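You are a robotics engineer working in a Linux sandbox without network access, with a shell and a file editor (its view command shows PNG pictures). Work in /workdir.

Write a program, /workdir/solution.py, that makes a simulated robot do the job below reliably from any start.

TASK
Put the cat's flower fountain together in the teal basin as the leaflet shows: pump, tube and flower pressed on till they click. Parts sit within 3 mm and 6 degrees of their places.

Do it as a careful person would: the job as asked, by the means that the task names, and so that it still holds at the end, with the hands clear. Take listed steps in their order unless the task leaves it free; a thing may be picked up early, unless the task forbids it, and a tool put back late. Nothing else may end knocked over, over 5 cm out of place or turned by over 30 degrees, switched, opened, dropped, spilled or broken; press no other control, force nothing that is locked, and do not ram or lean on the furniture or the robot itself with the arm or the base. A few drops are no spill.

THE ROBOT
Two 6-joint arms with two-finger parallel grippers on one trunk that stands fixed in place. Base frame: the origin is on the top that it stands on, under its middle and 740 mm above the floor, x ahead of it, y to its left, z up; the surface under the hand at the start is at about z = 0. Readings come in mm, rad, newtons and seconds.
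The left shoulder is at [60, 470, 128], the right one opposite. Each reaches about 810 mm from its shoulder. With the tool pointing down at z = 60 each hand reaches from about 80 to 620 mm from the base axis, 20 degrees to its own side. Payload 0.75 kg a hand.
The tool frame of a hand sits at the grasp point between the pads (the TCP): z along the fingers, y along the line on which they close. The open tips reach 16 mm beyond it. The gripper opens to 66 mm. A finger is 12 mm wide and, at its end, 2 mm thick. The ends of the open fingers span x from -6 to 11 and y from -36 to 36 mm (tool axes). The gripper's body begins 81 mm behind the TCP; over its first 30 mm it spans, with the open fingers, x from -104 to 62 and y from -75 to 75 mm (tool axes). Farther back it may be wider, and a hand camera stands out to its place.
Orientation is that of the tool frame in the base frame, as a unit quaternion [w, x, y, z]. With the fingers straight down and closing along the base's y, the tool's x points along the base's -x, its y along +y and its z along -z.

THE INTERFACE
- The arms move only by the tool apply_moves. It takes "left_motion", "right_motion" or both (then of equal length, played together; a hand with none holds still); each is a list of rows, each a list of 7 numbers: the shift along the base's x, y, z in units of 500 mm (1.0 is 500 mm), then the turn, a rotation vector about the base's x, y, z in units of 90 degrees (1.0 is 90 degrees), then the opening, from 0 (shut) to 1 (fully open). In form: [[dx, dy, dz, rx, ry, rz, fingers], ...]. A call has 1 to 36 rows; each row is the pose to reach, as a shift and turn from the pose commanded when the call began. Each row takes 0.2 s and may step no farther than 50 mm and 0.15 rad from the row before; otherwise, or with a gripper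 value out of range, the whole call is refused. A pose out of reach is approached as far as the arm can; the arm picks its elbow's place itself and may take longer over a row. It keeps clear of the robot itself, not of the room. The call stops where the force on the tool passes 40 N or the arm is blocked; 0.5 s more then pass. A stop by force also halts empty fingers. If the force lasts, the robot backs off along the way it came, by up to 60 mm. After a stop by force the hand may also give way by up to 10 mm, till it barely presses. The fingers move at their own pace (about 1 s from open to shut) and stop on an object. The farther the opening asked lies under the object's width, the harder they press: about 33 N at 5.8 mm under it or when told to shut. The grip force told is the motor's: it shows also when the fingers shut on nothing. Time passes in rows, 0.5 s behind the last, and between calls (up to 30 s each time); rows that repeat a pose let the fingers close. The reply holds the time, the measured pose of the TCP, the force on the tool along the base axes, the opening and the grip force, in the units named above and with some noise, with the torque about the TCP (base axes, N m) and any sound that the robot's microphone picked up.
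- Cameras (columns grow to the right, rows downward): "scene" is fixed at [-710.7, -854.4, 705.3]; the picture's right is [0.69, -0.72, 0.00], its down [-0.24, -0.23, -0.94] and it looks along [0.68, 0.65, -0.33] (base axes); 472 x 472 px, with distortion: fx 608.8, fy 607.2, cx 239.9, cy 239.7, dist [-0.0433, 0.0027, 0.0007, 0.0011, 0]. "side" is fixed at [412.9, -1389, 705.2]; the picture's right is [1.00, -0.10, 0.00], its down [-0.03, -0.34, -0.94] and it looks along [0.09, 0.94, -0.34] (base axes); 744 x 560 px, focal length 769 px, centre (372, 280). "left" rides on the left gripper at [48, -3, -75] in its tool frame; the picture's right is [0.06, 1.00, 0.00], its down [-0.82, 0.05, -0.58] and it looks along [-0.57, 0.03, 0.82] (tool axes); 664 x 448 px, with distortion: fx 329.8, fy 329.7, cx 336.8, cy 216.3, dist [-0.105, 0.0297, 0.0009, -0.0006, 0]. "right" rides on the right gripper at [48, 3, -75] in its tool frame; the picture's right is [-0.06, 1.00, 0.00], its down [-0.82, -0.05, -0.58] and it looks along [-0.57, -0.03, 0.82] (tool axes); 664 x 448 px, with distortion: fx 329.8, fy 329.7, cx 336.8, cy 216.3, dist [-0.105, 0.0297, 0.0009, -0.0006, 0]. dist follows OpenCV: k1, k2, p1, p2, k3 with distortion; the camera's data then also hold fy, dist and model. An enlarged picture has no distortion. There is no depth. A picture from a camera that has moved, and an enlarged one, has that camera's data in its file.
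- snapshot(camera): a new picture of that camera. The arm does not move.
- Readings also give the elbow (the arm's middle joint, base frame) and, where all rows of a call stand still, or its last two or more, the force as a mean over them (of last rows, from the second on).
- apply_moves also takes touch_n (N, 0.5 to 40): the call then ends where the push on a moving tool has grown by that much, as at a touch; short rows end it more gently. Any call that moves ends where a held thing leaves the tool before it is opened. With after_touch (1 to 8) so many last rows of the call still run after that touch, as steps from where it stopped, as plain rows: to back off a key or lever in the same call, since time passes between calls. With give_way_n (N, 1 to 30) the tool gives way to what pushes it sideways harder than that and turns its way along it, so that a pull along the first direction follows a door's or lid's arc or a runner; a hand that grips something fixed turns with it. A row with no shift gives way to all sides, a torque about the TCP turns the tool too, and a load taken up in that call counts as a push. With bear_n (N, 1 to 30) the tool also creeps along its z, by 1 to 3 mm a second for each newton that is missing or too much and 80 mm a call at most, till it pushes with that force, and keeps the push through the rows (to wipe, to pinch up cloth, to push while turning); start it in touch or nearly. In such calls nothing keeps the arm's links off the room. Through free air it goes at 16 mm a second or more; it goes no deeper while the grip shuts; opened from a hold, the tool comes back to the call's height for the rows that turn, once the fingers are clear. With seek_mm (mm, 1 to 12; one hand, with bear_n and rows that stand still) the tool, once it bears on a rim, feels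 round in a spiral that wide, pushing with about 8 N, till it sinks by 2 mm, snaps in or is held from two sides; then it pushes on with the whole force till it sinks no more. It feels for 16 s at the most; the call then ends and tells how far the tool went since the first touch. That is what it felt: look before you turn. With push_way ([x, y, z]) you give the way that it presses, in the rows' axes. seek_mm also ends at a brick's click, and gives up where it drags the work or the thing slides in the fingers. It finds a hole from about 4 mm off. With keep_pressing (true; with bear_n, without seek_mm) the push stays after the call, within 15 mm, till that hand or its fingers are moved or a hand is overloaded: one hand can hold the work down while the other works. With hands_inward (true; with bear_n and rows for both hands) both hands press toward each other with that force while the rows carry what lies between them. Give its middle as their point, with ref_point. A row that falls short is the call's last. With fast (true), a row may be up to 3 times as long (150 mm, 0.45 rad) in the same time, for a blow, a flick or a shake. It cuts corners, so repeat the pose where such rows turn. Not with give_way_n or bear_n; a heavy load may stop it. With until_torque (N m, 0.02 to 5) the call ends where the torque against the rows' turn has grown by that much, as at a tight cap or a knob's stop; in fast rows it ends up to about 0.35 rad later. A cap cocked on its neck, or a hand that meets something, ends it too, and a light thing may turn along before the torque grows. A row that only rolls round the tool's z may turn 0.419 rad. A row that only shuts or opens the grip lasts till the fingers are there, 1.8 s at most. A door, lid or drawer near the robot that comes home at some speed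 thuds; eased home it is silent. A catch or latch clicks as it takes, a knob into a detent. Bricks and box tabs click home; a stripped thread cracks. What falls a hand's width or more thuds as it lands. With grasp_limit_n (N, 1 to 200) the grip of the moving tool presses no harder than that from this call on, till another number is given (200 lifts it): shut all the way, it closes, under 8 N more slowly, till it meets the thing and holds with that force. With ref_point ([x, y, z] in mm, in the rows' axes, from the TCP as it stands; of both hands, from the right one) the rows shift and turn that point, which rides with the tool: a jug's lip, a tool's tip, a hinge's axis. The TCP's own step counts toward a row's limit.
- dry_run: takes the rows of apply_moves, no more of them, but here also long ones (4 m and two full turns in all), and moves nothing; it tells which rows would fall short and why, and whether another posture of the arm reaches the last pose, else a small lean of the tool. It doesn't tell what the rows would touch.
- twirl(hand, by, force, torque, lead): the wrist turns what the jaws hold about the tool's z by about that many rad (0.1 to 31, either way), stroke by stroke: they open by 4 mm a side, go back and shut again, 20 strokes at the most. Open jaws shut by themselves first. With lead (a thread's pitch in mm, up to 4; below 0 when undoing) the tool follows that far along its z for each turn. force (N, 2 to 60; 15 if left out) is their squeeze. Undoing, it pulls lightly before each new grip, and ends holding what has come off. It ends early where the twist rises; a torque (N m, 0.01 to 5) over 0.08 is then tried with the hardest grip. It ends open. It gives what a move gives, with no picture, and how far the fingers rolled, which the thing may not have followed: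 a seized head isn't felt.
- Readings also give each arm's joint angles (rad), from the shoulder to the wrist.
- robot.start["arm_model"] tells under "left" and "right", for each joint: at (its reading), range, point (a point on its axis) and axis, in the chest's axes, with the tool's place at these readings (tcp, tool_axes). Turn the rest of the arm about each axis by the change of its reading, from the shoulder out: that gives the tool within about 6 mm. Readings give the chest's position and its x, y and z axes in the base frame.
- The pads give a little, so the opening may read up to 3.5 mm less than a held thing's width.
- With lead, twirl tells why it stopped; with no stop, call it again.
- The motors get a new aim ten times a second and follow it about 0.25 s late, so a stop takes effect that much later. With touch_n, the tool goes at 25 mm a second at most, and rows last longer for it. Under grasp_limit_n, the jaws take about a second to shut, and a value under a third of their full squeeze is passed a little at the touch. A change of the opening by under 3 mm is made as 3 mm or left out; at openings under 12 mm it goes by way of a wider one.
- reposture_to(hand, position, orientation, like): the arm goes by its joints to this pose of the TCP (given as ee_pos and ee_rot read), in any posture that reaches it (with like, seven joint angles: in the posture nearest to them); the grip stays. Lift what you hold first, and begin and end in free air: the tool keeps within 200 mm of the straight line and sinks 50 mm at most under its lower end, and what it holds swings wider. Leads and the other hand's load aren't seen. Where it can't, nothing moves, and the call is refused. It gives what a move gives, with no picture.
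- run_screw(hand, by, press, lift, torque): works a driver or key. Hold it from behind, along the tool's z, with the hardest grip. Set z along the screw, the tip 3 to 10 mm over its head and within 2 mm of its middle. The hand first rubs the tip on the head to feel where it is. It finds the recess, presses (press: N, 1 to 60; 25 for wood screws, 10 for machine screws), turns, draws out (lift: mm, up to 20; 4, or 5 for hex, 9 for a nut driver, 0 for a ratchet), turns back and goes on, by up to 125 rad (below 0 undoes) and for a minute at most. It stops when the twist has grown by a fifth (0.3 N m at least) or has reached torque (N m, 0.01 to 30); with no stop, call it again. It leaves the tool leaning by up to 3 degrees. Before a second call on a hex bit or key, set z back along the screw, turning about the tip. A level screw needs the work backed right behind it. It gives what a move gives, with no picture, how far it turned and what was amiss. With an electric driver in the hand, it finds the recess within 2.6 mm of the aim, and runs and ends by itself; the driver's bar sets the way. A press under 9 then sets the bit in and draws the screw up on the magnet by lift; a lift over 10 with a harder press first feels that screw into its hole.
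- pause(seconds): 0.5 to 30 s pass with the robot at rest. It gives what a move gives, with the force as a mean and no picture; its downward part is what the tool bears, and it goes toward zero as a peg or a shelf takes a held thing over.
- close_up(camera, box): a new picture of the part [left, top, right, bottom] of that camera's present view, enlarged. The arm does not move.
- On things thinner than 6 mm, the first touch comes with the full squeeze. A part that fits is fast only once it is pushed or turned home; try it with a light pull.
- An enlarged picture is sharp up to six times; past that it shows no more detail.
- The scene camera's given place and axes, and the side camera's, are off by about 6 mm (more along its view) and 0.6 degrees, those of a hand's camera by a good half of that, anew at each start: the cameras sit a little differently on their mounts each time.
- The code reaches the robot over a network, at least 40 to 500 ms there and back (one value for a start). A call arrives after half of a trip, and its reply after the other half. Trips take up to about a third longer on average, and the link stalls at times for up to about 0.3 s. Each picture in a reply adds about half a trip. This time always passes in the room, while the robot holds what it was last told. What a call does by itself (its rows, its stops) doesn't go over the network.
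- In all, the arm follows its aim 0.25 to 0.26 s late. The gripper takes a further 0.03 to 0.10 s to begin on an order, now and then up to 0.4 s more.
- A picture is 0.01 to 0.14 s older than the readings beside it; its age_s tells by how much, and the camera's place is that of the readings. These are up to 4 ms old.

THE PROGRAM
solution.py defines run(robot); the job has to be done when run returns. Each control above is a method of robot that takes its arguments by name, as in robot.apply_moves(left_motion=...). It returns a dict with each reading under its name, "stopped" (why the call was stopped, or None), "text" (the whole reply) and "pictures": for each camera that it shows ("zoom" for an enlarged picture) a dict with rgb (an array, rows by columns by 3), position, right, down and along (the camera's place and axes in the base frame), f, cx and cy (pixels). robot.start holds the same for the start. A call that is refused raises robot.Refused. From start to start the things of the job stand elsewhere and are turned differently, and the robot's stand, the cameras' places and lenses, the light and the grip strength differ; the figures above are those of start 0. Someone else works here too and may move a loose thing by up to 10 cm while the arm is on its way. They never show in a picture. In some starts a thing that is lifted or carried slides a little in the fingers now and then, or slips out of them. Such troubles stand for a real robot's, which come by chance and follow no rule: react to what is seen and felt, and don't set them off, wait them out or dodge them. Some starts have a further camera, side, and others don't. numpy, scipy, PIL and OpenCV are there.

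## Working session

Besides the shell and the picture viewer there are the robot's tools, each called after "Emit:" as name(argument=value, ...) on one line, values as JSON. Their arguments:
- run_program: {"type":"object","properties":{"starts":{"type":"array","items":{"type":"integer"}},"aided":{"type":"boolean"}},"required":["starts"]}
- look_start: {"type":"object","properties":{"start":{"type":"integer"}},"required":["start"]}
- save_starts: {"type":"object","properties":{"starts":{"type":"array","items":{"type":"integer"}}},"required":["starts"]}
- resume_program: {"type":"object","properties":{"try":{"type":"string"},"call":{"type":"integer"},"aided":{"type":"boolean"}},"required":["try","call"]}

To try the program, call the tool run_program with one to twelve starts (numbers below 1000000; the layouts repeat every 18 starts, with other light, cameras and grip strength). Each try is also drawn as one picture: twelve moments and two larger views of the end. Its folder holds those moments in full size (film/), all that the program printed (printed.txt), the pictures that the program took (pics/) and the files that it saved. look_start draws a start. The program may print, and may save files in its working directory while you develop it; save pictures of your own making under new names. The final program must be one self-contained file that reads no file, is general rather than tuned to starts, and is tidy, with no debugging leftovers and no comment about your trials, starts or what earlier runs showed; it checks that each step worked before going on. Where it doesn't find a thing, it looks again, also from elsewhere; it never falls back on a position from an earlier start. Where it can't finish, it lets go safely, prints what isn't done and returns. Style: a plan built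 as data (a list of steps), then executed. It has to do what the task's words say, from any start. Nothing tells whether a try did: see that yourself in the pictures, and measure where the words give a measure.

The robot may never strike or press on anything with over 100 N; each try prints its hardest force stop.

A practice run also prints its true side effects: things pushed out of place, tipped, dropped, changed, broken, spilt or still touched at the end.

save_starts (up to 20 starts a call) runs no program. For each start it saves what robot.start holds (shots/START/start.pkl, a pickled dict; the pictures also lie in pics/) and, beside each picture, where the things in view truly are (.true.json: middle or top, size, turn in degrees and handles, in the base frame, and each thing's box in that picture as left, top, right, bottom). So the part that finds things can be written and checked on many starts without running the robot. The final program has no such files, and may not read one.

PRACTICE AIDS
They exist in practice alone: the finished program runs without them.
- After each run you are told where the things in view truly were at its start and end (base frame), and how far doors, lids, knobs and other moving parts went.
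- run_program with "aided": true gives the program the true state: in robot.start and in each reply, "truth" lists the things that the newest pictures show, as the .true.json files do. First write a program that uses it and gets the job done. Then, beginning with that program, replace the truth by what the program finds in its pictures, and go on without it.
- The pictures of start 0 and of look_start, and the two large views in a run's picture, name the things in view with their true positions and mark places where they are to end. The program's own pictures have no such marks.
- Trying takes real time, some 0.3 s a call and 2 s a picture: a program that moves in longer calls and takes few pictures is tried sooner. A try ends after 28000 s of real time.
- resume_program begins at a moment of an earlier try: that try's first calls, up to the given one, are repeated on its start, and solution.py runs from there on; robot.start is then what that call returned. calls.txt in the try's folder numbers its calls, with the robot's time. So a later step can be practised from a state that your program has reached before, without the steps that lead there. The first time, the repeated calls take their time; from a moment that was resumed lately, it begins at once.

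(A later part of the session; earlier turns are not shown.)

```bash
cd /workdir/dev; wc -l p*.py; cat p5_job.py
```

```text
   64 p0_head.py
  172 p1_shapes.py
  196 p2_view.py
  229 p3_arm.py
  150 p4_search.py
  699 p5_job.py
 1510 total


# ---------------------------------------------------------------- the plan

# kind: the part; onto: what it is seated on; seat: where its foot ends on that; entry: how far above
# its seat it begins to engage; hold: at what height and width the pads take it; span: how far they
# open for it at most (over the flower they stay within its petals); squeeze: how far under its width
# they are sent; push: for a part that has to click, at what height and opening the fingertips can
# press on it; watched: it hides its seat from its own hand, so the other hand looks.
Step = namedtuple("Step", "kind onto seat entry hold span squeeze push watched")
PLAN = [
    Step("pump", "basin", (0, 0, 8), 7, (18, 38), 64, 38, (30, 22), False),
    Step("collar", "basin", (0, 0, 15), 23, (13, 56), 66, 3, None, False),
    Step("tube", "basin", (0, 0, 38), 14, (56, 17), 43, 17, (67, 0), False),
    Step("dish", "basin", (0, 0, 46), 60, (13.5, 28), 54, 28, None, True),
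    Step("pod", "dish", (RING, 0, 3.3), 4, (11.5, 40), 66, 5, None, False),
    Step("pod", "dish", (-RING, 0, 3.3), 4, (11.5, 40), 66, 5, None, False),
    Step("disc", "basin", (0, 0, 65), 41, (17, 30), 56, 30, None, True),
    Step("flower", "basin", (0, 0, 95), 11, (26, 22), 36, 22, (32, 0), False),
]
ATTEMPTS = 10   # at each step

# Places to look from: degrees inward about the shoulder, mm from it and the hand's lean.
LOOKOUTS = [(52, 430, 0), (52, 330, 0), (52, 240, 0), (60, 190, -20), (75, 330, 0), (20, 400, 0), (20, 250, 0),
            (95, 260, -15), (15, 190, -20)]
# Where a part that catches on its seat's edge is tried next: mm away from the shoulder and across.
NUDGES = [(-0.3, 0), (-1.5, 0), (-0.5, 1.5), (-0.5, -1.5), (1.2, 0), (-2.2, 1.5), (-2.2, -1.5), (1, 2), (1, -2)]
ON_PEGS = ("tube", "flower")   # the parts that are laid out on pegs
FLOORS = {"basin": 8, "dish": 3.3, "disc": 6}   # where things lie in the wide parts
PAD = np.array([2.1, 0, 11])   # the middle between the pads, in tool axes
CRUISE = 170.0                 # the height at which an empty hand clears everything

Sighting = namedtuple("Sighting", "trust kind pose")
# frame: ahead of the hand, along its closing line and back up its way down; lean: of the fingers, ahead.
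Way = namedtuple("Way", "frame lean opening")
Load = namedtuple("Load", "held place axes")   # the part's pose in the tool; where and with what axes to set it down


class Trouble(Exception):
    """Something did not go as it should."""


class Missing(Trouble):
    """A thing is not seen from any lookout."""


def check(stopped):
    if stopped:
        raise Trouble(stopped)


def upright(pose):
    return Pose(pose.p, swing(pose.axis, Z) @ pose.R)


def tilt(pose):
    return np.degrees(angle(pose.axis, Z))


def resting(pose):
    """A part's pose as it stands: upright, unless it plainly leans on something."""
    return upright(pose) if tilt(pose) < 4 else pose


def apart(a, b):
    """The distance between points as seen from above."""
    return np.linalg.norm((a - b)[..., :2], axis=-1)


def overlap(a, b):
    return apart(a.pose.p, b.pose.p) < 0.8 * (SHAPES[a.kind].radius + SHAPES[b.kind].radius)


def half_turn(a):
    """The angle of a line, which is the same after half a turn."""
    return (a + np.pi / 2) % np.pi - np.pi / 2


def fan(most, stride):
    """Angles from none out to that many degrees either way."""
    return np.radians(sorted(range(most, -most - 1, -stride), key=abs))


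def hand_points(width):
    """Points on the outside of the fingers, the camera and the gripper's body, in tool axes."""
    points = [(x, side * (width / 2 + y), 16 - s) for s in range(0, 80, 6) for side in (-1, 1)
              for x in (-3 - 0.36 * s, 2, 8 + 0.2 * s) for y in (0.1 * s, 2 + 0.45 * s)]
    points += [(x, y, z) for x, z in ((30, -88), (48, -75), (68, -61)) for y in (-25, -12, 0, 12, 25)]
    points += [(x, y, z) for x in range(-104, 63, 15) for y in range(-75, 76, 15) for z in (-81, -111)]
    return np.array(points, float)


class Job:
    def __init__(self, robot):
        self.link = Link(robot)
        self.arms = [Arm(self.link, side) for side in ("left", "right")]
        self.arm = self.arms[0]            # the arm at work
        self.built = [("basin", ORIGIN)]   # the parts in place, in the basin's axes
        self.basin = {}                    # where each arm sees the basin
        self.loose = [step.kind for step in PLAN]
        self.sightings = []                # of the loose parts
        self.load = None                   # what the arm at work holds
        self.places = None                 # where parts stood flat on the board
        self.lost = set()                  # the parts that were not found standing

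    def other(self, arm):
        return self.arms[arm is self.arms[0]]

    def nearest(self, point):
        return min(self.arms, key=lambda arm: apart(point, arm.shoulder))

    def sighted(self, kind):
        return [one for one in self.sightings if one.kind == kind]

    def standing(self, arm):
        """What is built so far, as (shape, pose) for that arm."""
        return [(SHAPES[kind], self.basin[arm] * pose) for kind, pose in self.built]

    def widest(self):
        """The topmost of the wide parts in place, and its pose in the basin's axes."""
        return [(kind, pose) for kind, pose in self.built if kind in FLOORS][-1]

    def seat(self, step):
        """The step's seat in the basin's axes."""
        return dict(self.built)[step.onto] * Pose(np.array(step.seat, float), np.eye(3))

    # ------------------------------------------------------------ getting about

    @staticmethod
    def travel(arm, goal, height=CRUISE):
        """Go to the goal, and sideways no lower than the height."""
        if apart(goal.p, arm.tool.p) > 10:
            if arm.tool.p[2] < height - 5:
                check(arm.shift(Z * (height + 15 - arm.tool.p[2]), stride=15))
            check(arm.move(goal.shifted(Z * max(height - goal.p[2], 0))))
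        check(arm.move(goal))

    @staticmethod
    def post(arm, inward, reach, lean, height):
        yaw = -np.sign(arm.shoulder[1]) * np.radians(inward)
        return Pose(arm.shoulder * (1, 1, 0) + turn(Z * yaw) @ (reach, 0, height), facing(yaw, lean))

    def park(self, arm):
        goal = self.post(arm, 20, 280, 0, 230)
        if np.linalg.norm(arm.tool.p - goal.p) > 40:
            self.travel(arm, goal)

    def face_basin(self, arm, back, height, lean):
        """Bring an empty hand to look at the basin, from that far back and that high."""
        arm.opening = WIDEST
        plane = arm.plane(self.basin[arm].p)
        self.travel(arm, Pose(self.basin[arm].p + plane @ (-back, 0, height), facing(heading(plane[:, 0]), lean)))

    def watch(self, arm):
        """Post the arm beside the basin, to watch the other hand's work."""
        for _ in range(3):
            before = self.basin[arm].p
            self.face_basin(arm, 210, 160, 26)
            if self.find_stack(arm, arm.look(), 10) and apart(self.basin[arm].p, before) < 25:
                return
        raise Trouble("the basin is no longer where it was")

    # ------------------------------------------------------------ finding

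    def fit_stack(self, arm, view, guess, slack):
        """Find what is built so far near the guess, and level the arm by it."""
        stack = Stack(self.built)
        spin = 0.1 if "dish" not in dict(self.built) else 3 if slack > 3 else 0.3
        loose = np.array([slack, slack, min(slack, 6), 1.5, 1.5, spin])
        fit = locate(view, stack, guess, loose)
        fit = refine(view, stack, fit.pose, loose * (2, 2, 2, 2, 2, 1), spread=0.8)
        dbg("stack", view, [(stack, fit.pose)], fit, guess)  #D
        if fit.score < 0.42 or fit.seen < 320:
            return False
        before, self.basin[arm] = self.basin.get(arm), arm.level(view, fit.pose)
        if before is None or apart(before.p, fit.pose.p) > 20:
            self.basin[self.other(arm)] = self.basin[arm]
        return True

    def find_stack(self, arm, view, slack):
        """Find what is built so far at or round its last place, or at first within reach of both hands."""
        if self.basin and self.fit_stack(arm, view, self.basin[arm], slack):
            return True

        def allowed(feet):   # the leaflet's drawings, farther off, could pass for it
            if self.basin:
                return apart(feet, self.basin[arm].p) < 140
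            return np.all([apart(feet, one.shoulder) < 680 for one in self.arms], axis=0)

        kind, seat = self.widest()
        sure, fit = max(spot(view, kind, 5 + seat.p[2], allowed, 4), key=lambda one: one[0], default=(0, None))
        if sure < 0.38:
            return False
        fit = refine(view, SHAPES[kind], fit.pose, np.array([20, 20, 20, 6, 6, 1]))
        guesses = [fit.pose * Pose(np.zeros(3), turn(Z * a)) * seat.inv() for a in (0, np.pi)]
        before = self.basin.get(arm, ORIGIN)
        return self.fit_stack(arm, view, min(guesses, key=lambda pose: angle(pose.R[:, 0], before.R[:, 0])), 4)

    def scan(self, arm, view, kinds, floor, allowed, lean):
        """Note the loose parts that the picture shows on that floor, each checked on an enlargement."""
        found = [Sighting(sure, kind, fit.pose) for kind in sorted(set(kinds))
                 for sure, fit in spot(view, kind, floor, allowed, lean, kind in self.lost) if sure > 0.45]
        while found:
            first = max(found, key=lambda one: one.trust)
            rivals = {one.kind: one for one in sorted(found, key=lambda one: one.trust) if overlap(one, first)}
            found = [one for one in found if not overlap(one, first)]
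            if any(old.kind == first.kind and old.trust > 0.8 and apart(old.pose.p, first.pose.p) < 10
                   for old in self.sightings):
                continue
            close = arm.zoom(view, (SHAPES[first.kind], first.pose))
            checked = []
            for _, kind, pose in rivals.values():
                fit = locate_part(close, kind, pose, np.array([2, 2, 3, 0.7 * lean, 0.7 * lean, 2]))
                dbg("spot " + kind, close, [(SHAPES[kind], fit.pose)], fit, pose, "trust %.2f at %s" % (trust(view, kind, fit), fit.pose.p.round()))  #D
                checked.append(Sighting(trust(view, kind, fit), kind, resting(fit.pose)))
            self.note(max(checked, key=lambda one: one.trust))

    def note(self, new):
        """Keep a sighting, unless another part is surer to stand there, or this one far surer to stand elsewhere."""
        rivals = [old.trust for old in self.sightings if old.kind != new.kind and overlap(old, new)]
        if new.trust > max([0.65 if fallen(new.pose) else 0.6] + rivals):
            self.forget(new)
            same = sorted([new, *self.sighted(new.kind)], key=lambda one: one.trust < new.trust + 0.2)
            others = [old for old in self.sightings if old.kind != new.kind]
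            self.sightings = same[:self.loose.count(new.kind)] + others

    def forget(self, sighting):
        self.sightings = [old for old in self.sightings if not overlap(old, sighting)]

    def scan_board(self, arm, view, allowed):
        basin = self.basin[arm].p
        self.scan(arm, view, self.loose, basin[2], lambda feet: allowed(feet) & (apart(feet, basin) > 85), 1.5)

    def survey(self, arm, lookout):
        """Look for the basin and the loose parts from one lookout."""
        self.park(self.other(arm))
        arm.opening = WIDEST
        self.travel(arm, self.post(arm, *lookout, 280))
        view = arm.look()
        view.tint = arm.tint = colours(view)[1][:2]
        if self.find_stack(arm, view, 10) or self.basin:
            self.scan_board(arm, view, lambda feet: apart(feet, arm.shoulder) < 540)

    def search(self, found):
        """Go from lookout to lookout, the best ones first, till found() holds. Returns whether it does."""
        for lookouts in (LOOKOUTS[:3], LOOKOUTS[3:]):
            for arm in (self.arm, self.other(self.arm)):
                for lookout in lookouts:
                    if found():
                        return True
                    self.survey(arm, lookout)
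        return found()

    def explore(self):
        """Look over the whole board."""
        for arm in self.arms:
            for lookout in LOOKOUTS[:3]:
                self.survey(arm, lookout)
        if not self.search(lambda: self.basin):
            raise Missing("the basin was not found")
        self.places = [one.pose.p for one in self.sightings if one.kind not in ON_PEGS]

    def search_basin(self, arm, step):
        """Look for a lost part on what is built. Returns its pose in the basin's axes if it is at its seat."""
        self.park(self.other(arm))
        self.face_basin(arm, 100, 175, 0)
        view = arm.look()
        self.find_stack(arm, view, 10)
        view.blockers = self.standing(arm)
        basin, seat, (wide, base) = self.basin[arm], self.seat(step), self.widest()
        placed = [basin.at(pose.p) for kind, pose in self.built if kind == step.kind]
        known = len(self.sighted(step.kind))
        for place, radius in ((seat.p, 12), (base.p + Z * FLOORS[wide], 80), (seat.p + Z * step.entry, 25)):
            middle = basin.at(place)

            def allowed(feet):
                return np.all([apart(feet, middle) < radius] + [apart(feet, p) > 35 for p in placed], axis=0)

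            self.scan(arm, view, [step.kind], middle[2], allowed, 5)
            if len(self.sighted(step.kind)) > known:
                found = min(self.sighted(step.kind), key=lambda one: apart(one.pose.p, middle))
                part = basin.inv() * found.pose
                say("IN BASIN", step.kind, part.p - seat.p, "tilt %.1f" % tilt(part), rel_truth(step.kind))  #D
                if np.linalg.norm(part.p - seat.p) > 7:
                    return None
                self.forget(found)
                return self.inspect(arm, step, Pose(seat.p, upright(part).R)) or part
        return None

    # ------------------------------------------------------------ taking a part

    def placing_axes(self, arm, step):
        """The yaw and the lean of the hand as it seats the part."""
        seat = self.basin[arm] * self.seat(step)
        yaw, leans = heading(seat.p - arm.shoulder), (12, 16, 20, 24)
        if any(step.seat[:2]):   # beside the tube, which the fingers have to straddle
            off = half_turn(yaw - heading(seat.p - self.basin[arm].p))
            yaw, leans = yaw + np.clip(off, -0.38, 0.38) - off, (12, 16)
        highest = seat.p + Z * (step.entry + step.hold[0] + 45)
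        return yaw, next((lean for lean in leans if arm.stretch(Pose(highest, facing(yaw, lean))) < 550), leans[-1])

    def ways(self, arm, step, part):
        """The ways to take a part, the best first."""
        openings = np.minimum([step.span, step.hold[1] + 14, step.hold[1] + 9], step.span)
< truncated lines 312-412 >
... look_again(2)
            say("down", miss)  #D
            if (np.abs(miss) < np.array([2.5, 3.0, 2.0]) + 0.2 * attempt).all():
                break
        else:
            raise Trouble(f"the hand could not be lined up with the {step.kind}")
        if not SHAPES[step.kind].repeat:   # a round part's axes are set by the hand's
            part = Pose(part.p, swing(up, part.axis) @ way.frame)
        held = arm.tool.inv() * part
        arm.grip(step.hold[1] - step.squeeze)
        say("gripped", arm.width, arm.reading("finger_force"))  #D
        self.check_hold(step)
        self.forget(Sighting(1, step.kind, part))
        place = part.p - Z * lowest(SHAPES[step.kind], part.R)
        self.load = Load(held.shifted(-Y * held.at(Z * step.hold[0])[1]), place, arm.tool.R)
        self.link.clicked = False

    def gripping(self, step):
        """Whether the fingers stand as they do with the part between them."""
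        return -(8 if step.kind == "collar" else 3.5) < self.arm.width - step.hold[1] < 2

    def check_hold(self, step):
        if not self.gripping(step):
            raise Trouble(f"the {step.kind} is not between the fingers")

    # ------------------------------------------------------------ seating a part

    def measure(self, eye, shape, guess, slack, zoom=False):
        """Fit a part near the guess and the basin beside it, in one picture. Returns the part's pose."""
        view = eye.look()
        if zoom:
            view = eye.zoom(view, (shape, guess), (SHAPES["basin"], self.basin[eye]))
        view.blockers = self.standing(eye)
        near = refine(view, shape, guess, np.array([0.6, 0.6, 0.6, 0.7, 0.7, 1]), spread=0.7)
        wide = locate(view, shape, guess, np.array([*np.clip([slack, slack, slack], 2.5, (12, 12, 6)), 3, 3, 3]))
        fit = wide if wide.score > near.score + 0.04 or wide.seen > 500 else near
        dbg("part", view, [(shape, fit.pose)], fit, guess, "near %.2f wide %.2f" % (near.score, wide.score))  #D
        if fit.score < 0.45:
            raise Trouble("the part is not seen where it should be")
        view.blockers = [(shape, fit.pose)]
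        part = view.tool.inv() * fit.pose
        if not self.fit_stack(eye, view, self.basin[eye], slack):
            raise Trouble("the basin is no longer where it was")
        return view.tool * part

    def gauge(self, step, slack):
        """Look at the held part and its seat. Returns the tool's pose that has the part seated."""
        arm, held = self.arm, self.load.held
        shape = SHAPES[step.kind]
        self.check_hold(step)
        if step.kind == "collar":
            shape = Squashed(shape, min(arm.width / step.hold[1], 1))
        if step.watched:
            eye = self.other(arm)
            guess = self.basin[eye] * self.basin[arm].inv() * arm.tool * held
            part = self.measure(eye, shape, guess, slack, zoom=True)
            held = Pose(held.at(Z * step.hold[0]), arm.tool.R.T @ part.R) * Pose(-Z * step.hold[0], np.eye(3))
            self.basin[arm] = self.basin[eye].shifted((arm.tool * held).p - part.p)
        else:
            part = self.measure(arm, shape, arm.tool * held, slack)
            held = arm.tool.inv() * part
        self.load = self.load._replace(held=held)
        axes = upright(arm.tool * held).R @ held.R.T
        return Pose((self.basin[arm] * self.seat(step)).p - axes @ held.p, axes)

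    def carry(self, step):
        """Lift the part and take it over its seat."""
        arm, held = self.arm, self.load.held
        axes = facing(*self.placing_axes(arm, step))
        axes = swing(axes @ held.axis, Z) @ axes
        if step.kind == "dish":   # its rings go where the hands can get at them
            off = half_turn(heading(axes @ held.R[:, 0]) - np.pi / 2)
            axes = turn(Z * (np.clip(off, -0.25, 0.25) - off)) @ axes
        top = max([SHAPES[one.kind].height for one in self.sightings] + [Stack(self.built).height])
        over = (self.basin[arm] * self.seat(step)).p + Z * (top + 20 - self.seat(step).p[2])
        goal = Pose(over - axes @ held.p, axes)
        mischief(self, step, goal)  #D
        self.travel(arm, goal, goal.p[2])

    def insert(self, step):
        """Line the held part up over its seat and lower it in."""
        def lower(height):
            """Go down to that height over the seat, or till the part jams. Returns the height reached."""
            arm.shift(Z * (goal.p[2] + height - arm.aim.p[2]), stride=4, touch_n=14)
            report(arm, goal, "lower %d" % height)  #D
            self.check_hold(step)
            return arm.tool.p[2] - goal.p[2]

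        arm = self.arm
        # A part that binds on the pump or the tube slides home once it is let go; a pull would lift the basin.
        enough = 6 if step.push else max(step.entry - 7, 3)
        arm.settle(self.gauge(step, 10).shifted(Z * (step.entry + 15)), tries=1)
        goal = self.gauge(step, 3)
        for nudge in NUDGES:
            nudge = arm.plane(goal.p) @ (*nudge, 0)
            for attempt in range(8):
                arm.settle(goal.shifted(nudge + Z * (step.entry + 5)), within=0.6, tries=3)
                goal = self.gauge(step, 2)
                say("over", (arm.tool.p - goal.p - Z * step.entry) @ arm.plane(goal.p), "tilt %.1f" % tilt(arm.tool * self.load.held), rel_truth(step.kind))  #D
                if apart(arm.tool.p, goal.p + nudge) < 0.7 + 0.15 * attempt and tilt(arm.tool * self.load.held) < 1.7:
                    break
            else:
                raise Trouble(f"the {step.kind} could not be lined up with its place")
            self.link.clicked = False
            height = lower(max(step.entry - 9, -2))
            if height < step.entry - 1.5:
                if step.entry > 9:
                    height = lower(0 if step.push else -2)
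                if height < enough:
                    return
            say("STUCK", height)  #D
            check(arm.shift(Z * (step.entry + 30 - height), stride=6))
            goal = self.gauge(step, 4)
        raise Trouble(f"the {step.kind} would not go in")

    def release(self, step):
        self.load = None
        self.arm.grip(max(step.hold[1] + 14, self.arm.width + 10))
        check(self.arm.shift(Z * 60, stride=10))

    def push_home(self, arm, step):
        """Press on the part's top with the fingertips."""
        height, opening = step.push
        axes = facing(*self.placing_axes(arm, step))
        arm.grip(opening)
        for _ in range(4):
            seat = self.basin[arm] * self.seat(step)
            goal = Pose(self.measure(arm, SHAPES[step.kind], seat, 3).at(Z * height) - axes @ (TIP + X), axes)
            if np.linalg.norm(arm.tool.p - goal.p - 6 * Z) < 2 and apart(arm.tool.p, goal.p) < 1:
                break
            arm.settle(goal.shifted(6 * Z), within=0.6)
        check(arm.shift(Z * (goal.p[2] - 2 - arm.aim.p[2]), stride=3))
        report(arm, goal, "on top")  #D
        arm.press(32)
        check(arm.shift(Z * 60, stride=10))
        arm.grip(WIDEST)

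    def inspect(self, eye, step, guess):
        """Look at the part in its place. Returns its pose in the basin's axes, or None if it is not there."""
        shape = SHAPES[step.kind]
        view = eye.look()
        if step.watched:
            view = eye.zoom(view, (SHAPES["basin"], self.basin[eye]), (shape, self.basin[eye] * guess))
        built, self.built = self.built, self.built + [(step.kind, guess)]
        found = self.fit_stack(eye, view, self.basin[eye], 4)
        self.built = built
        if not found:
            return None
        guess = self.basin[eye] * guess
        close = view if step.watched else eye.zoom(view, (shape, guess))
        close.blockers = self.standing(eye)
        near = refine(close, shape, guess, np.array([1, 1, 0.6, 0.7, 0.7, 2]), spread=1)
        wide = locate(close, shape, guess, np.array([3, 3, 3, 3, 3, 3]))
        fit = wide if wide.score > near.score + 0.04 else near
        dbg("inspect", close, [(shape, fit.pose)], fit, guess, "near %.2f wide %.2f" % (near.score, wide.score))  #D
        say("colour %.2f" % colour_share(view, step.kind, fit.pose))  #D
        return self.basin[eye].inv() * fit.pose if fit.score > 0.5 else None

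    def finish(self, arm, step, part):
        """Press the part home if it has still to click, and count it as built if it sits in its place."""
        seat = self.seat(step)
        for _ in range(3):
            say("CONFIRM", step.kind, part and (part.p - seat.p, "tilt %.1f" % tilt(part)), rel_truth(step.kind))  #D
            if part and step.push and not self.link.clicked and apart(part.p, seat.p) < 2.5 and tilt(part) < 8:
                self.push_home(arm, step)
                part = self.inspect(arm, step, Pose(seat.p, upright(part).R))
            else: break  #D
        if part is None:
            raise Trouble(f"the {step.kind} is not in its place")
        if not (step.push and self.link.clicked):
            if np.linalg.norm(part.p - seat.p) > (2.5 if step.push else 3) or tilt(part) > 4.5:
                self.note(Sighting(1, step.kind, self.basin[arm] * part))
                raise Trouble(f"the {step.kind} does not sit in its place")
            if step.push:
                print(f"The {step.kind} sits in its place under the full push, but no click was heard.")
        self.built.append((step.kind, Pose(seat.p, upright(part).R)))
        if step.kind == "dish":
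            self.built += [("ring", self.seat(later)) for later in PLAN if later.onto == "dish"]
        self.loose.remove(step.kind)
        self.link.clicked = False

    # ------------------------------------------------------------ whole steps

    def do(self, step):
        """Find the step's part, take it, seat it and see that it sits."""
        if self.places is None:
            self.explore()
        for arm in (self.arm, self.other(self.arm)):
            if len(self.sighted(step.kind)) < self.loose.count(step.kind):
                part = self.search_basin(arm, step)
                if part:
                    return self.finish(arm, step, part)
        if not self.search(lambda: self.sighted(step.kind)):
            self.lost |= {step.kind} & set(FALLEN)
            raise Missing(f"the {step.kind} was not found")
        if fallen(self.sighted(step.kind)[0].pose):
            self.stand_up(step)
        self.pick(step)
        arm = self.arm
        eye = self.other(arm) if step.watched else arm
        if step.watched:
            self.watch(eye)
        self.carry(step)
        self.insert(step)
        if step.push and not self.link.clicked:
            arm.press(28)
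        guess = Pose(self.seat(step).p, upright(self.basin[arm].inv() * arm.tool * self.load.held).R)
        self.release(step)
        return self.finish(arm, step, self.inspect(eye, step, guess))

    def stand_up(self, step):
        """Take a part that has fallen over to a free place, and let it go so nearly upright that it stands."""
        self.pick(step)
        arm, held = self.arm, self.load.held
        lean = -np.sign(held.axis[0]) * FALLEN[step.kind].stand
        parts = [Pose(place, np.eye(3)) for place in self.places + [self.load.place]
                 if not any(overlap(one, Sighting(1, step.kind, ORIGIN.shifted(place))) for one in self.sightings)]
        # Fingers that lean away from the shoulder would line up with the forearm and lock the wrist.
        turns = [turn(Z * a) for a in fan(120, 30) if lean * np.cos(a) < 5]
        choices = [(part, Way(arm.plane(part.p) @ aside, lean, WIDEST)) for part in parts for aside in turns]
        choices = [one for one in choices if arm.stretch(self.grasp(step, *one).shifted(Z * CRUISE)) < 560]
        if not choices:
            raise Trouble(f"there is no free place to stand the {step.kind} on")
        part, way = max(choices, key=lambda one: min(self.room(arm, step, *one), 25))
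        say("STAND UP at", part.p, "yaw %.0f lean %.0f room %.0f" % (np.degrees(heading(way.frame[:, 0])), lean, self.room(arm, step, part, way)), rel_truth(step.kind))  #D
        check(arm.shift(Z * 100, stride=15))
        self.check_hold(step)
        self.load = Load(held, part.p, self.grasp(step, part, way).R)
        self.set_down(step)
        self.note(Sighting(1, step.kind, Pose(part.p, upright(arm.tool * held).R)))
        self.release(step)

    def set_down(self, step):
        """Lower the held part onto its place till it touches."""
        arm, (held, place, axes) = self.arm, self.load
        if angle(axes @ held.axis, Z) < 0.3:
            axes = swing(axes @ held.axis, Z) @ axes
        goal = Pose(place + Z * lowest(SHAPES[step.kind], axes @ held.R) - axes @ held.p, axes)
        self.travel(arm, goal.shifted(Z * 80), CRUISE + 20)
        soft = step.kind == "collar"   # the fingers stand the same with it and without it
        if soft and colour_share(arm.look(), step.kind, arm.tool * held) < 0.25:
            return
        arm.settle(goal.shifted(Z * 28), within=2, tries=2)
        report(arm, goal, "over place")  #D
        arm.shift(-Z * 42, stride=4, touch_n=10)
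        report(arm, goal, "set down"); arm.look(); say(rel_truth(step.kind))  #D

    def recover(self, step):
        """Put back what is held, unless it is fast in its seat, and lift the hands."""
        if self.load:
            if not self.link.clicked and (self.gripping(step) or self.arm.width > self.arm.opening + 3):
                self.set_down(step)
            self.release(step)
        for arm in self.arms:
            if arm.tool.p[2] < CRUISE - 20:
                arm.grip(max(arm.opening, min(arm.width + 12, WIDEST)))
                check(arm.shift(Z * (CRUISE + 15 - arm.tool.p[2]), stride=15))

    def withdraw(self, step):
        """Leave the hands empty and clear of the work."""
        self.recover(step)
        for arm in self.arms:
            self.park(arm)


def persist(robot, job, action, step):
    """Try the action, and after a trouble recover and try again. Returns whether it got done."""
    failures = 0
    while failures < ATTEMPTS:
        try:
            if failures:
                job.recover(step)
            action(step)
            return True
        except (Trouble, robot.Refused) as trouble:
            print(f"At the {step.kind}: {trouble}")
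            say("TROUBLE", step.kind, trouble, rel_truth(step.kind))  #D
            if isinstance(trouble, Missing) and DEV_SHORT: return False  #D
            failures += ATTEMPTS / 2 if isinstance(trouble, Missing) else 1
    return False


def run(robot):
    robot = watch(robot)  #D
    try:  #D
        assemble(robot)  #D
    finally:  #D
        robot.save()  #D
def assemble(robot):  #D
    job = Job(robot)
    for step in PLAN:
        if not persist(robot, job, job.do, step):
            break
    persist(robot, job, job.withdraw, step)
    print("Not done: " + ", ".join(job.loose) if job.loose else "The fountain is put together.")
```

```bash
cd /workdir/dev; sed -n 308,416p p5_job.py
```

```text
        outward, lean = arm.plane(part.p)[:, 0] @ unit(across(part.axis, Z)), FALLEN[step.kind].take
        ways = [Way(turn(part.axis * roll) @ turn(Z * heading(side * part.axis)), -side * lean, opening)
                for roll in fan(45, 15) for opening in openings for side in (1, -1) if side * outward > -0.5]
        floor = part.p[2] - lowest(SHAPES[step.kind], part.R)
        return [way for way in ways if self.grasp(step, part, way).at(hand_points(way.opening))[:, 2].min() > floor + 2]

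    @staticmethod
    def grasp(step, part, way):
        """The tool's pose that has the part between the pads."""
        axes = way.frame @ facing(0, way.lean)
        rise = FALLEN[step.kind].rise if fallen(part) else 0
        return Pose(part.at(Z * step.hold[0]) + way.frame[:, 2] * rise - axes @ PAD, axes)

    def room(self, arm, step, part, way):
        """How far the hand stays from other things as it goes down round the part."""
        points = self.grasp(step, part, way).at(hand_points(way.opening))
        things = [*self.standing(arm), (PEDESTAL, ORIGIN.shifted(across(arm.shoulder, Z)))]
        things += [(SHAPES[one.kind], one.pose) for one in self.sightings
                   if not overlap(one, Sighting(1, step.kind, part))]
        return min(shape.gap(pose.local(points)) for shape, pose in things if shape is not SHAPES["ring"])

    def sight(self, arm, step, view, guess, slack):
        """The pose of a part that stands about where it is guessed, or None."""
        shape = SHAPES[step.kind]
        big = shape.radius > 50
        view.blockers = self.standing(arm)
        lean = 3 if tilt(guess) > 4 else 1.5 if big else 0.7
        loose = np.array([slack, slack, min(slack, 6), lean, lean, 3])
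        fit = locate_part(view, step.kind, guess, loose)
        if step.kind == "tube" and fit.score > 0.4:   # its rim's edges lie too close for the whole picture
            view = arm.zoom(view, (shape, fit.pose))
            ends = [ORIGIN, Pose(Z * shape.height, DOWN)] if fallen(guess) else [ORIGIN]   # their chamfers differ
            fit = max((locate_part(view, step.kind, fit.pose * end, np.r_[2.5, 2.5, 4, loose[3:]]) for end in ends),
                      key=lambda one: one.score)
        dbg("see " + step.kind, view, [(shape, fit.pose)], fit, guess)  #D
        if fit.score < 0.55 or fit.seen < 80:
            return None
        if big and tilt(guess) < 4 and apart(fit.pose.p, self.basin[arm].p) > 85:
            return arm.level(view, fit.pose)
        return resting(fit.pose)

    def approach(self, arm, step, part):
        """Come over the part, turned so that the fingers have room. Returns its pose and that way."""
        def room(way):
            return min(self.room(arm, step, part, way), 8)

        def hover(way):
            return self.grasp(step, part, way).shifted(way.frame @ (-20, 0, 75))

        def in_reach(way):
            return arm.reaches(hover(way).shifted(Z * (CRUISE - hover(way).p[2])), hover(way),
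                               self.grasp(step, part, way))

        way, moved = None, True
        for _ in range(5):
            ways = sorted(self.ways(arm, step, part), key=room, reverse=True)
            best = next(filter(in_reach, [one for one in ways if room(one) > 1 or not fallen(part)]), None)
            if best is None:
                break
            if not moved and room(way) > room(best) - 2:
                return part, way
            way = best
            say("pick", step.kind, "choice %d yaw %.0f of %.0f roll %.0f lean %d open %d room %.0f" % ([w is way for w in ways].index(True), np.degrees(heading(way[0][:, 0])), np.degrees(heading(self.ways(arm, step, part)[0][0][:, 0])), np.degrees(np.arcsin(way[0][2, 1])), way[1], way[2], self.room(arm, step, part, way)))  #D
            arm.opening = way.opening
            self.travel(arm, hover(way))
            view = arm.look()
            seen = self.sight(arm, step, view, part, 12)
            if seen:
                self.note(Sighting(1, step.kind, seen))
            self.scan_board(arm, view, lambda feet: apart(feet, part.p) < 170)
            if seen is None:
                raise Trouble(f"the {step.kind} is no longer where it was")
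            part, moved = seen, apart(seen.p, part.p) > 20
        raise Trouble(f"the hand cannot get round the {step.kind}")

    def pick(self, step):
        """Close the fingers of the nearer hand on the part."""
        sighting = self.sighted(step.kind)[0]
        arm = self.arm = self.nearest(sighting.pose.p)
        self.forget(sighting)
        self.park(self.other(arm))
        first, way = self.approach(arm, step, sighting.pose)

        def look_again(slack):
            seen = self.sight(arm, step, arm.look(), part, slack)
            if seen is None or apart(seen.p, first.p) > 7:
                raise Trouble(f"the {step.kind} is no longer where it was")
            return seen, (arm.tool.p - self.grasp(step, seen, way).p) @ way.frame

        part, up = first, way.frame[:, 2]
        for attempt in range(6):
            arm.settle(self.grasp(step, part, way).shifted(up * 25), within=1.5, tries=2)
            part, miss = look_again(4)
            say("above", miss)  #D
            if np.linalg.norm(miss[:2]) > 2.2:
                continue
            check(arm.shift(-up * miss[2], stride=6, touch_n=10))
            part, miss = look_again(2)
            say("down", miss)  #D
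            if (np.abs(miss) < np.array([2.5, 3.0, 2.0]) + 0.2 * attempt).all():
                break
        else:
            raise Trouble(f"the hand could not be lined up with the {step.kind}")
        if not SHAPES[step.kind].repeat:   # a round part's axes are set by the hand's
            part = Pose(part.p, swing(up, part.axis) @ way.frame)
        held = arm.tool.inv() * part
        arm.grip(step.hold[1] - step.squeeze)
        say("gripped", arm.width, arm.reading("finger_force"))  #D
        self.check_hold(step)
```

```bash
cd /workdir/dev; cat p3_arm.py; cat e_ease.py; cat resume.sh build.sh; ls ../runs/045_start169
```

```text
# ---------------------------------------------------------------- one arm

JOINTS = [0, 1, 3, 4, 5, 6]   # the entries of the joint readings that are real joints
STIFFNESS = np.array([250.0, 250.0, 300.0, 65.0, 65.0, 65.0])   # of the joints, N m per rad
RUN_UP = np.array([0.02, 0.04, 0.035])   # a turn of the first three joints that takes up their slack
WIDEST = 66.0


def heading(v):
    return np.arctan2(v[1], v[0])


def facing(yaw, lean=0.0):
    """Tool axes with the camera looking along the yaw and the fingers leaning that way."""
    return turn(Z * yaw) @ turn(-Y * np.radians(lean)) @ DOWN


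def between(a, b, stride):
    """Poses from a (left out) to b, in steps of at most stride mm."""
    spin = rotvec(b.R @ a.R.T)
    count = int(max(np.linalg.norm(b.p - a.p) / stride, np.linalg.norm(spin) / 0.12)) + 1
    return [Pose(a.p + (b.p - a.p) * k / count, turn(spin * k / count) @ a.R) for k in range(1, count + 1)]


class Link:
    """The robot, with its newest readings and whether a click has been heard."""

    def __init__(self, robot):
        self.robot, self.start = robot, robot.start
        self.readings = dict(robot.start)
        self.clicked = False

    def call(self, control, **arguments):
        reply = getattr(self.robot, control)(**arguments)
        self.clicked |= any(sound in str(reply.get("heard")) for sound in ("snap", "click"))
        if control == "apply_moves":
            self.readings = reply
        return reply


class Arm:
    """An arm with its hand and camera.

    Its poses are the tool's places as read, with the axes set true by what the camera saw.
    """

    def __init__(self, link, side):
        self.link, self.side = link, side
        self.model = link.start["arm_model"][side]
        self.shoulder = np.add(self.model["point"][1], link.start["chest position"])
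        self.skew = np.eye(3)   # the turn from the read axes to the true ones, in the arm's plane
        self.aim = self.read()
        self.opening = WIDEST
        self.tint = np.zeros(2)   # the hues that the board has in this camera
        self.mount = self.listed_mount = self.aim.inv() * camera_pose(link.start["pictures"][side])
        self.mount_score = 0.5
        self.calibrate(link.start["pictures"][side])

    def calibrate(self, pic):
        """Find where the camera truly sits from how it sees the fingers, unless that is well known."""
        if self.mount_score < 0.92:
            loose = np.array([5, 3.5, 6, 0.2, 0.2, 0.2])
            fit = locate(View(pic, self.listed_mount), Fingers(self.width), ORIGIN, loose)
            say("mount", fit.score, fit.pose.p)  #D
            if fit.score > self.mount_score:
                self.mount, self.mount_score = fit.pose.inv() * self.listed_mount, fit.score

    def reading(self, name):
        return np.array(self.link.readings[f"{self.side}_{name}"], float)

    def read(self):
        w, x, y, z = self.reading("ee_rot")
        return Pose(self.reading("ee_pos"), Rotation.from_quat([x, y, z, w]).as_matrix())

    def plane(self, point):
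        """Axes that point away from the shoulder, across the arm and up."""
        return turn(Z * heading(point - self.shoulder))

    def true(self, pose):
        plane = self.plane(pose.p)
        return Pose(pose.p, plane @ self.skew @ plane.T @ pose.R)

    def raw(self, pose):
        plane = self.plane(pose.p)
        return Pose(pose.p, plane @ self.skew.T @ plane.T @ pose.R)

    def correct(self, by):
        """Turn the axes that are taken for true."""
        plane = self.plane(self.tool.p)
        self.skew = plane.T @ by @ plane @ self.skew

    @property
    def tool(self):
        return self.true(self.read())

    @property
    def width(self):
        return float(self.reading("width"))

    def stretch(self, pose):
        """The distance from the shoulder to the wrist with the tool at that pose."""
        wrist = np.linalg.norm(np.subtract(self.model["tcp"], self.model["point"][5]))
        return np.linalg.norm(pose.at(-wrist * Z) - self.shoulder)

    def jacobian(self):
        """The tool's shift (mm) and turn for each joint's turn, as the arm stands."""
        link, joints = Pose(np.zeros(3), np.eye(3)), []
        for i in JOINTS:
            point, axis = np.array(self.model["point"][i]), unit(np.array(self.model["axis"][i]))
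            joints.append((link.at(point), link.R @ axis))
            spin = turn(axis * (self.reading("joint angles")[i] - self.model["at"][i]))
            link = link * Pose(point - spin @ point, spin)
        tcp = link.at(self.model["tcp"])
        return np.array([np.r_[np.cross(axis, tcp - point), axis] for point, axis in joints]).T

    def motion(self, poses):
        """A row for each pose (read axes), as the argument of a move."""
        return {self.side + "_motion": [np.r_[(pose.p - self.aim.p) / 500, rotvec(pose.R @ self.aim.R.T) * 2 / np.pi,
                                              self.opening / WIDEST].tolist() for pose in poses]}

    def reaches(self, *goals):
        return "fall short" not in self.link.call("dry_run", **self.motion(map(self.raw, goals)))["text"]

    def play(self, poses, **options):
        """Command a row for each pose (read axes). Returns why the arm stopped or fell short, or None."""
        for first in range(0, len(poses), 36):
            batch = poses[first:first + 36]
            reply = self.link.call("apply_moves", **self.motion(batch), **options)
            stopped = reply["stopped"] or next((line for line in reply["text"].splitlines()
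                                                if "out of reach" in line), None)
            if stopped:
                self.aim = self.read()
                return stopped
            self.aim = batch[-1]
        return None

    def move(self, *goals, stride=30.0, **options):
        """Go through the goals in straight lines."""
        poses = [self.aim]
        for goal in goals:
            poses += between(poses[-1], self.raw(goal), stride)
        return self.play(poses[1:], **options)

    def settle(self, goal, within=0.8, tries=4):
        """Come to rest at the goal.

        The joints stick, so each try takes the same run-up from above and makes up for the last miss.
        """
        goal = self.raw(goal)
        start = goal.shifted(-np.linalg.solve(np.linalg.inv(self.jacobian())[:3, :3], RUN_UP))
        for gain in [1.0] + [0.7] * (tries - 1):
            if self.play(between(self.aim, start, 25) + [start] + between(start, goal, 7)):
                return False
            rest = self.read()
            askew = np.degrees(np.linalg.norm(rotvec(rest.R @ goal.R.T))) > 0.8
            self.aim = Pose(goal.p + gain * (rest.p - goal.p), rest.R if askew else goal.R)
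            miss = rest.p - goal.p
            if np.hypot(*miss[:2]) < within and abs(miss[2]) < 2 * within and not askew:
                return True
        return False

    def grip(self, opening):
        """Send the fingers to an opening and wait till they are at rest."""
        self.opening = float(np.clip(opening, 0, WIDEST))
        for _ in range(3):
            if not self.play([self.aim] * 6):
                break

    def view(self, pic):
        """The picture with its camera set true and the fingers marked."""
        tool = self.true(camera_pose(pic) * self.listed_mount.inv())
        view = View(pic, tool * self.mount)
        view.tool, view.tint = tool, self.tint
        Fingers(self.width).cover(view, tool)
        return view

    def look(self):
        pic = self.link.call("snapshot", camera=self.side)["pictures"][self.side]
        if self.opening == WIDEST:
            self.calibrate(pic)
        return self.view(pic)

    def zoom(self, view, *things):
        """An enlarged picture of things that the view shows, given as (shape, pose)."""
        pixels = view.project(np.vstack([pose.at(circle(shape.radius + 8, z))
                                         for shape, pose in things for z in (-4, shape.height + 4)]))
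        low, high = np.maximum(pixels.min(axis=0), 0), np.minimum(pixels.max(axis=0), view.size)
        half = np.clip(((high - low) / view.size).max(), 1 / 6, 1) * view.size / 2
        middle = np.clip((low + high) / 2, half, view.size - half)
        box = np.rint(np.r_[middle - half, middle + half]).astype(int).tolist()
        close = self.view(self.link.call("close_up", camera=self.side, box=box)["pictures"]["zoom"])
        close.blockers = view.blockers
        return close

    def level(self, view, pose):
        """Take the pose's axis for upright, in the view too. Returns the pose as it then lies."""
        before = view.tool
        self.correct(swing(pose.axis, Z))
        view.tool = Pose(before.p, swing(pose.axis, Z) @ before.R)
        view.camera = view.tool * self.mount
        return view.tool * before.inv() * pose

    def give(self):
        """How the hand yields to each newton that pushes it up: its shift and its turn."""
        jacobian = self.jacobian()
        return jacobian @ (jacobian[2] / 1000 / STIFFNESS)

    def shift(self, by, **options):
        return self.move(self.true(self.aim).shifted(by), **options)

    def press(self, most):
        """Press straight down, ever harder, till a click is heard, the hand sinks or the force is reached.

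        The aim is led the way the hand would yield, so that the hand itself stays as it is.
        """
        base, give, height = self.aim, self.give(), self.tool.p[2]

        def pushing(force):
            return Pose(base.p - give[:3] * force, turn(-give[3:] * force) @ base.R)

        for force in range(4, most + 1, 4):
            if self.play([pushing(force - 2), pushing(force)]):
                return
            say("press", force, "sunk %.1f" % (height - self.tool.p[2]), self.reading("contact_force"))  #D
            if self.link.clicked or height - self.tool.p[2] > 7:
                break
        self.play([pushing(force / 2), base])


def entry(job, step, st):
    arm = job.arm
    shape = SHAPES[step.kind]
    job.face_basin(arm, 100, 175, 0)
    view = arm.look()
    job.find_stack(arm, view, 10)
    view.blockers = job.standing(arm)
    seat = job.basin[arm] * job.seat(step)
    close = arm.zoom(view, (shape, seat.shifted(Z * 16)))
    fits = [locate(close, shape, Pose(seat.p + Z * 16, turn(turn(Z * a) @ Y * 0.45)), np.array([4, 4, 4, 7, 7, 0.1])) for a in np.arange(6) * np.pi / 3]
    fit = max(fits, key=lambda f: f.score)
    dbg("hang", close, [(shape, fit.pose)], fit, seat, str([round(float(f.score), 2) for f in fits]))
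    part = fit.pose
    say("HANG", part.p - seat.p, tilt(part), rel_truth("collar"))
    axes = facing(*job.placing_axes(arm, step))

    def top(part):
        return part.at(Z * shape.height) + unit(across(Z, part.axis)) * (shape.radius - 4)
    job.travel(arm, Pose(top(part) + Z * 45 - axes @ TIP, axes))
    for k in range(3):
        part = job.measure(arm, shape, part, 6)
        goal = Pose(top(part) - axes @ TIP, axes)
        say("off", arm.tool.p - goal.p)
        if k < 2: arm.settle(goal.shifted(Z * 8), within=0.8)
    arm.grip(0)
    seat = job.basin[arm] * job.seat(step)
    end = seat.p + Z * (shape.height + 8) - unit(across(part.axis, Z)) * (shape.radius - 4)
    say("path", end - top(part))
    arm.shift(goal.p - arm.tool.p, stride=3, touch_n=8)
    report(arm, goal, "on top"); arm.look(); say(rel_truth("collar"))
    arm.shift(end - top(part), stride=3, touch_n=10)
    report(arm, goal, "eased"); arm.look(); say(rel_truth("collar"))
    arm.shift(Z * 60, stride=10)
    arm.grip(WIDEST)
    part = job.inspect(arm, step, Pose(job.seat(step).p, np.eye(3)))
    say("AFTER", part and (part.p, tilt(part)), rel_truth("collar"))
    return "stop"
#!/bin/bash
# resume.sh STATE [entry.py]: dev build that restores a saved Job state, runs entry(job, step, st) if given, then goes on with the plan
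cd /workdir/dev
python3 - "$1" > /tmp/resume_hook.py <<'P'
import sys, base64
print('_STATE = %r' % base64.b64encode(open('/workdir/dev/states/%s.pkl' % sys.argv[1], 'rb').read()))
print(open('/workdir/dev/resume_hook.txt').read())
P
./build.sh /tmp/resume_hook.py $2
#!/bin/bash
# build.sh        -> solution.py with the dev hooks (#D lines + debug.py)
# build.sh final  -> clean solution.py
cd /workdir/dev
if [ "$1" = final ]; then cat p[0-9]_*.py | grep -v '#D$' > ../solution.py
else cat p[0-9]_*.py debug.py "$@" > ../solution.py; fi
python3 -m py_compile ../solution.py
calls.txt
d001_stack.jpg
d002_hang.jpg
d003_part.jpg
d004_stack.jpg
d005_part.jpg
d006_stack.jpg
d007_part.jpg
d008_stack.jpg
d009_stack.jpg
d010_inspect.jpg
film
film.png
log.pkl
log.txt
pics
printed.txt
solution.py
```

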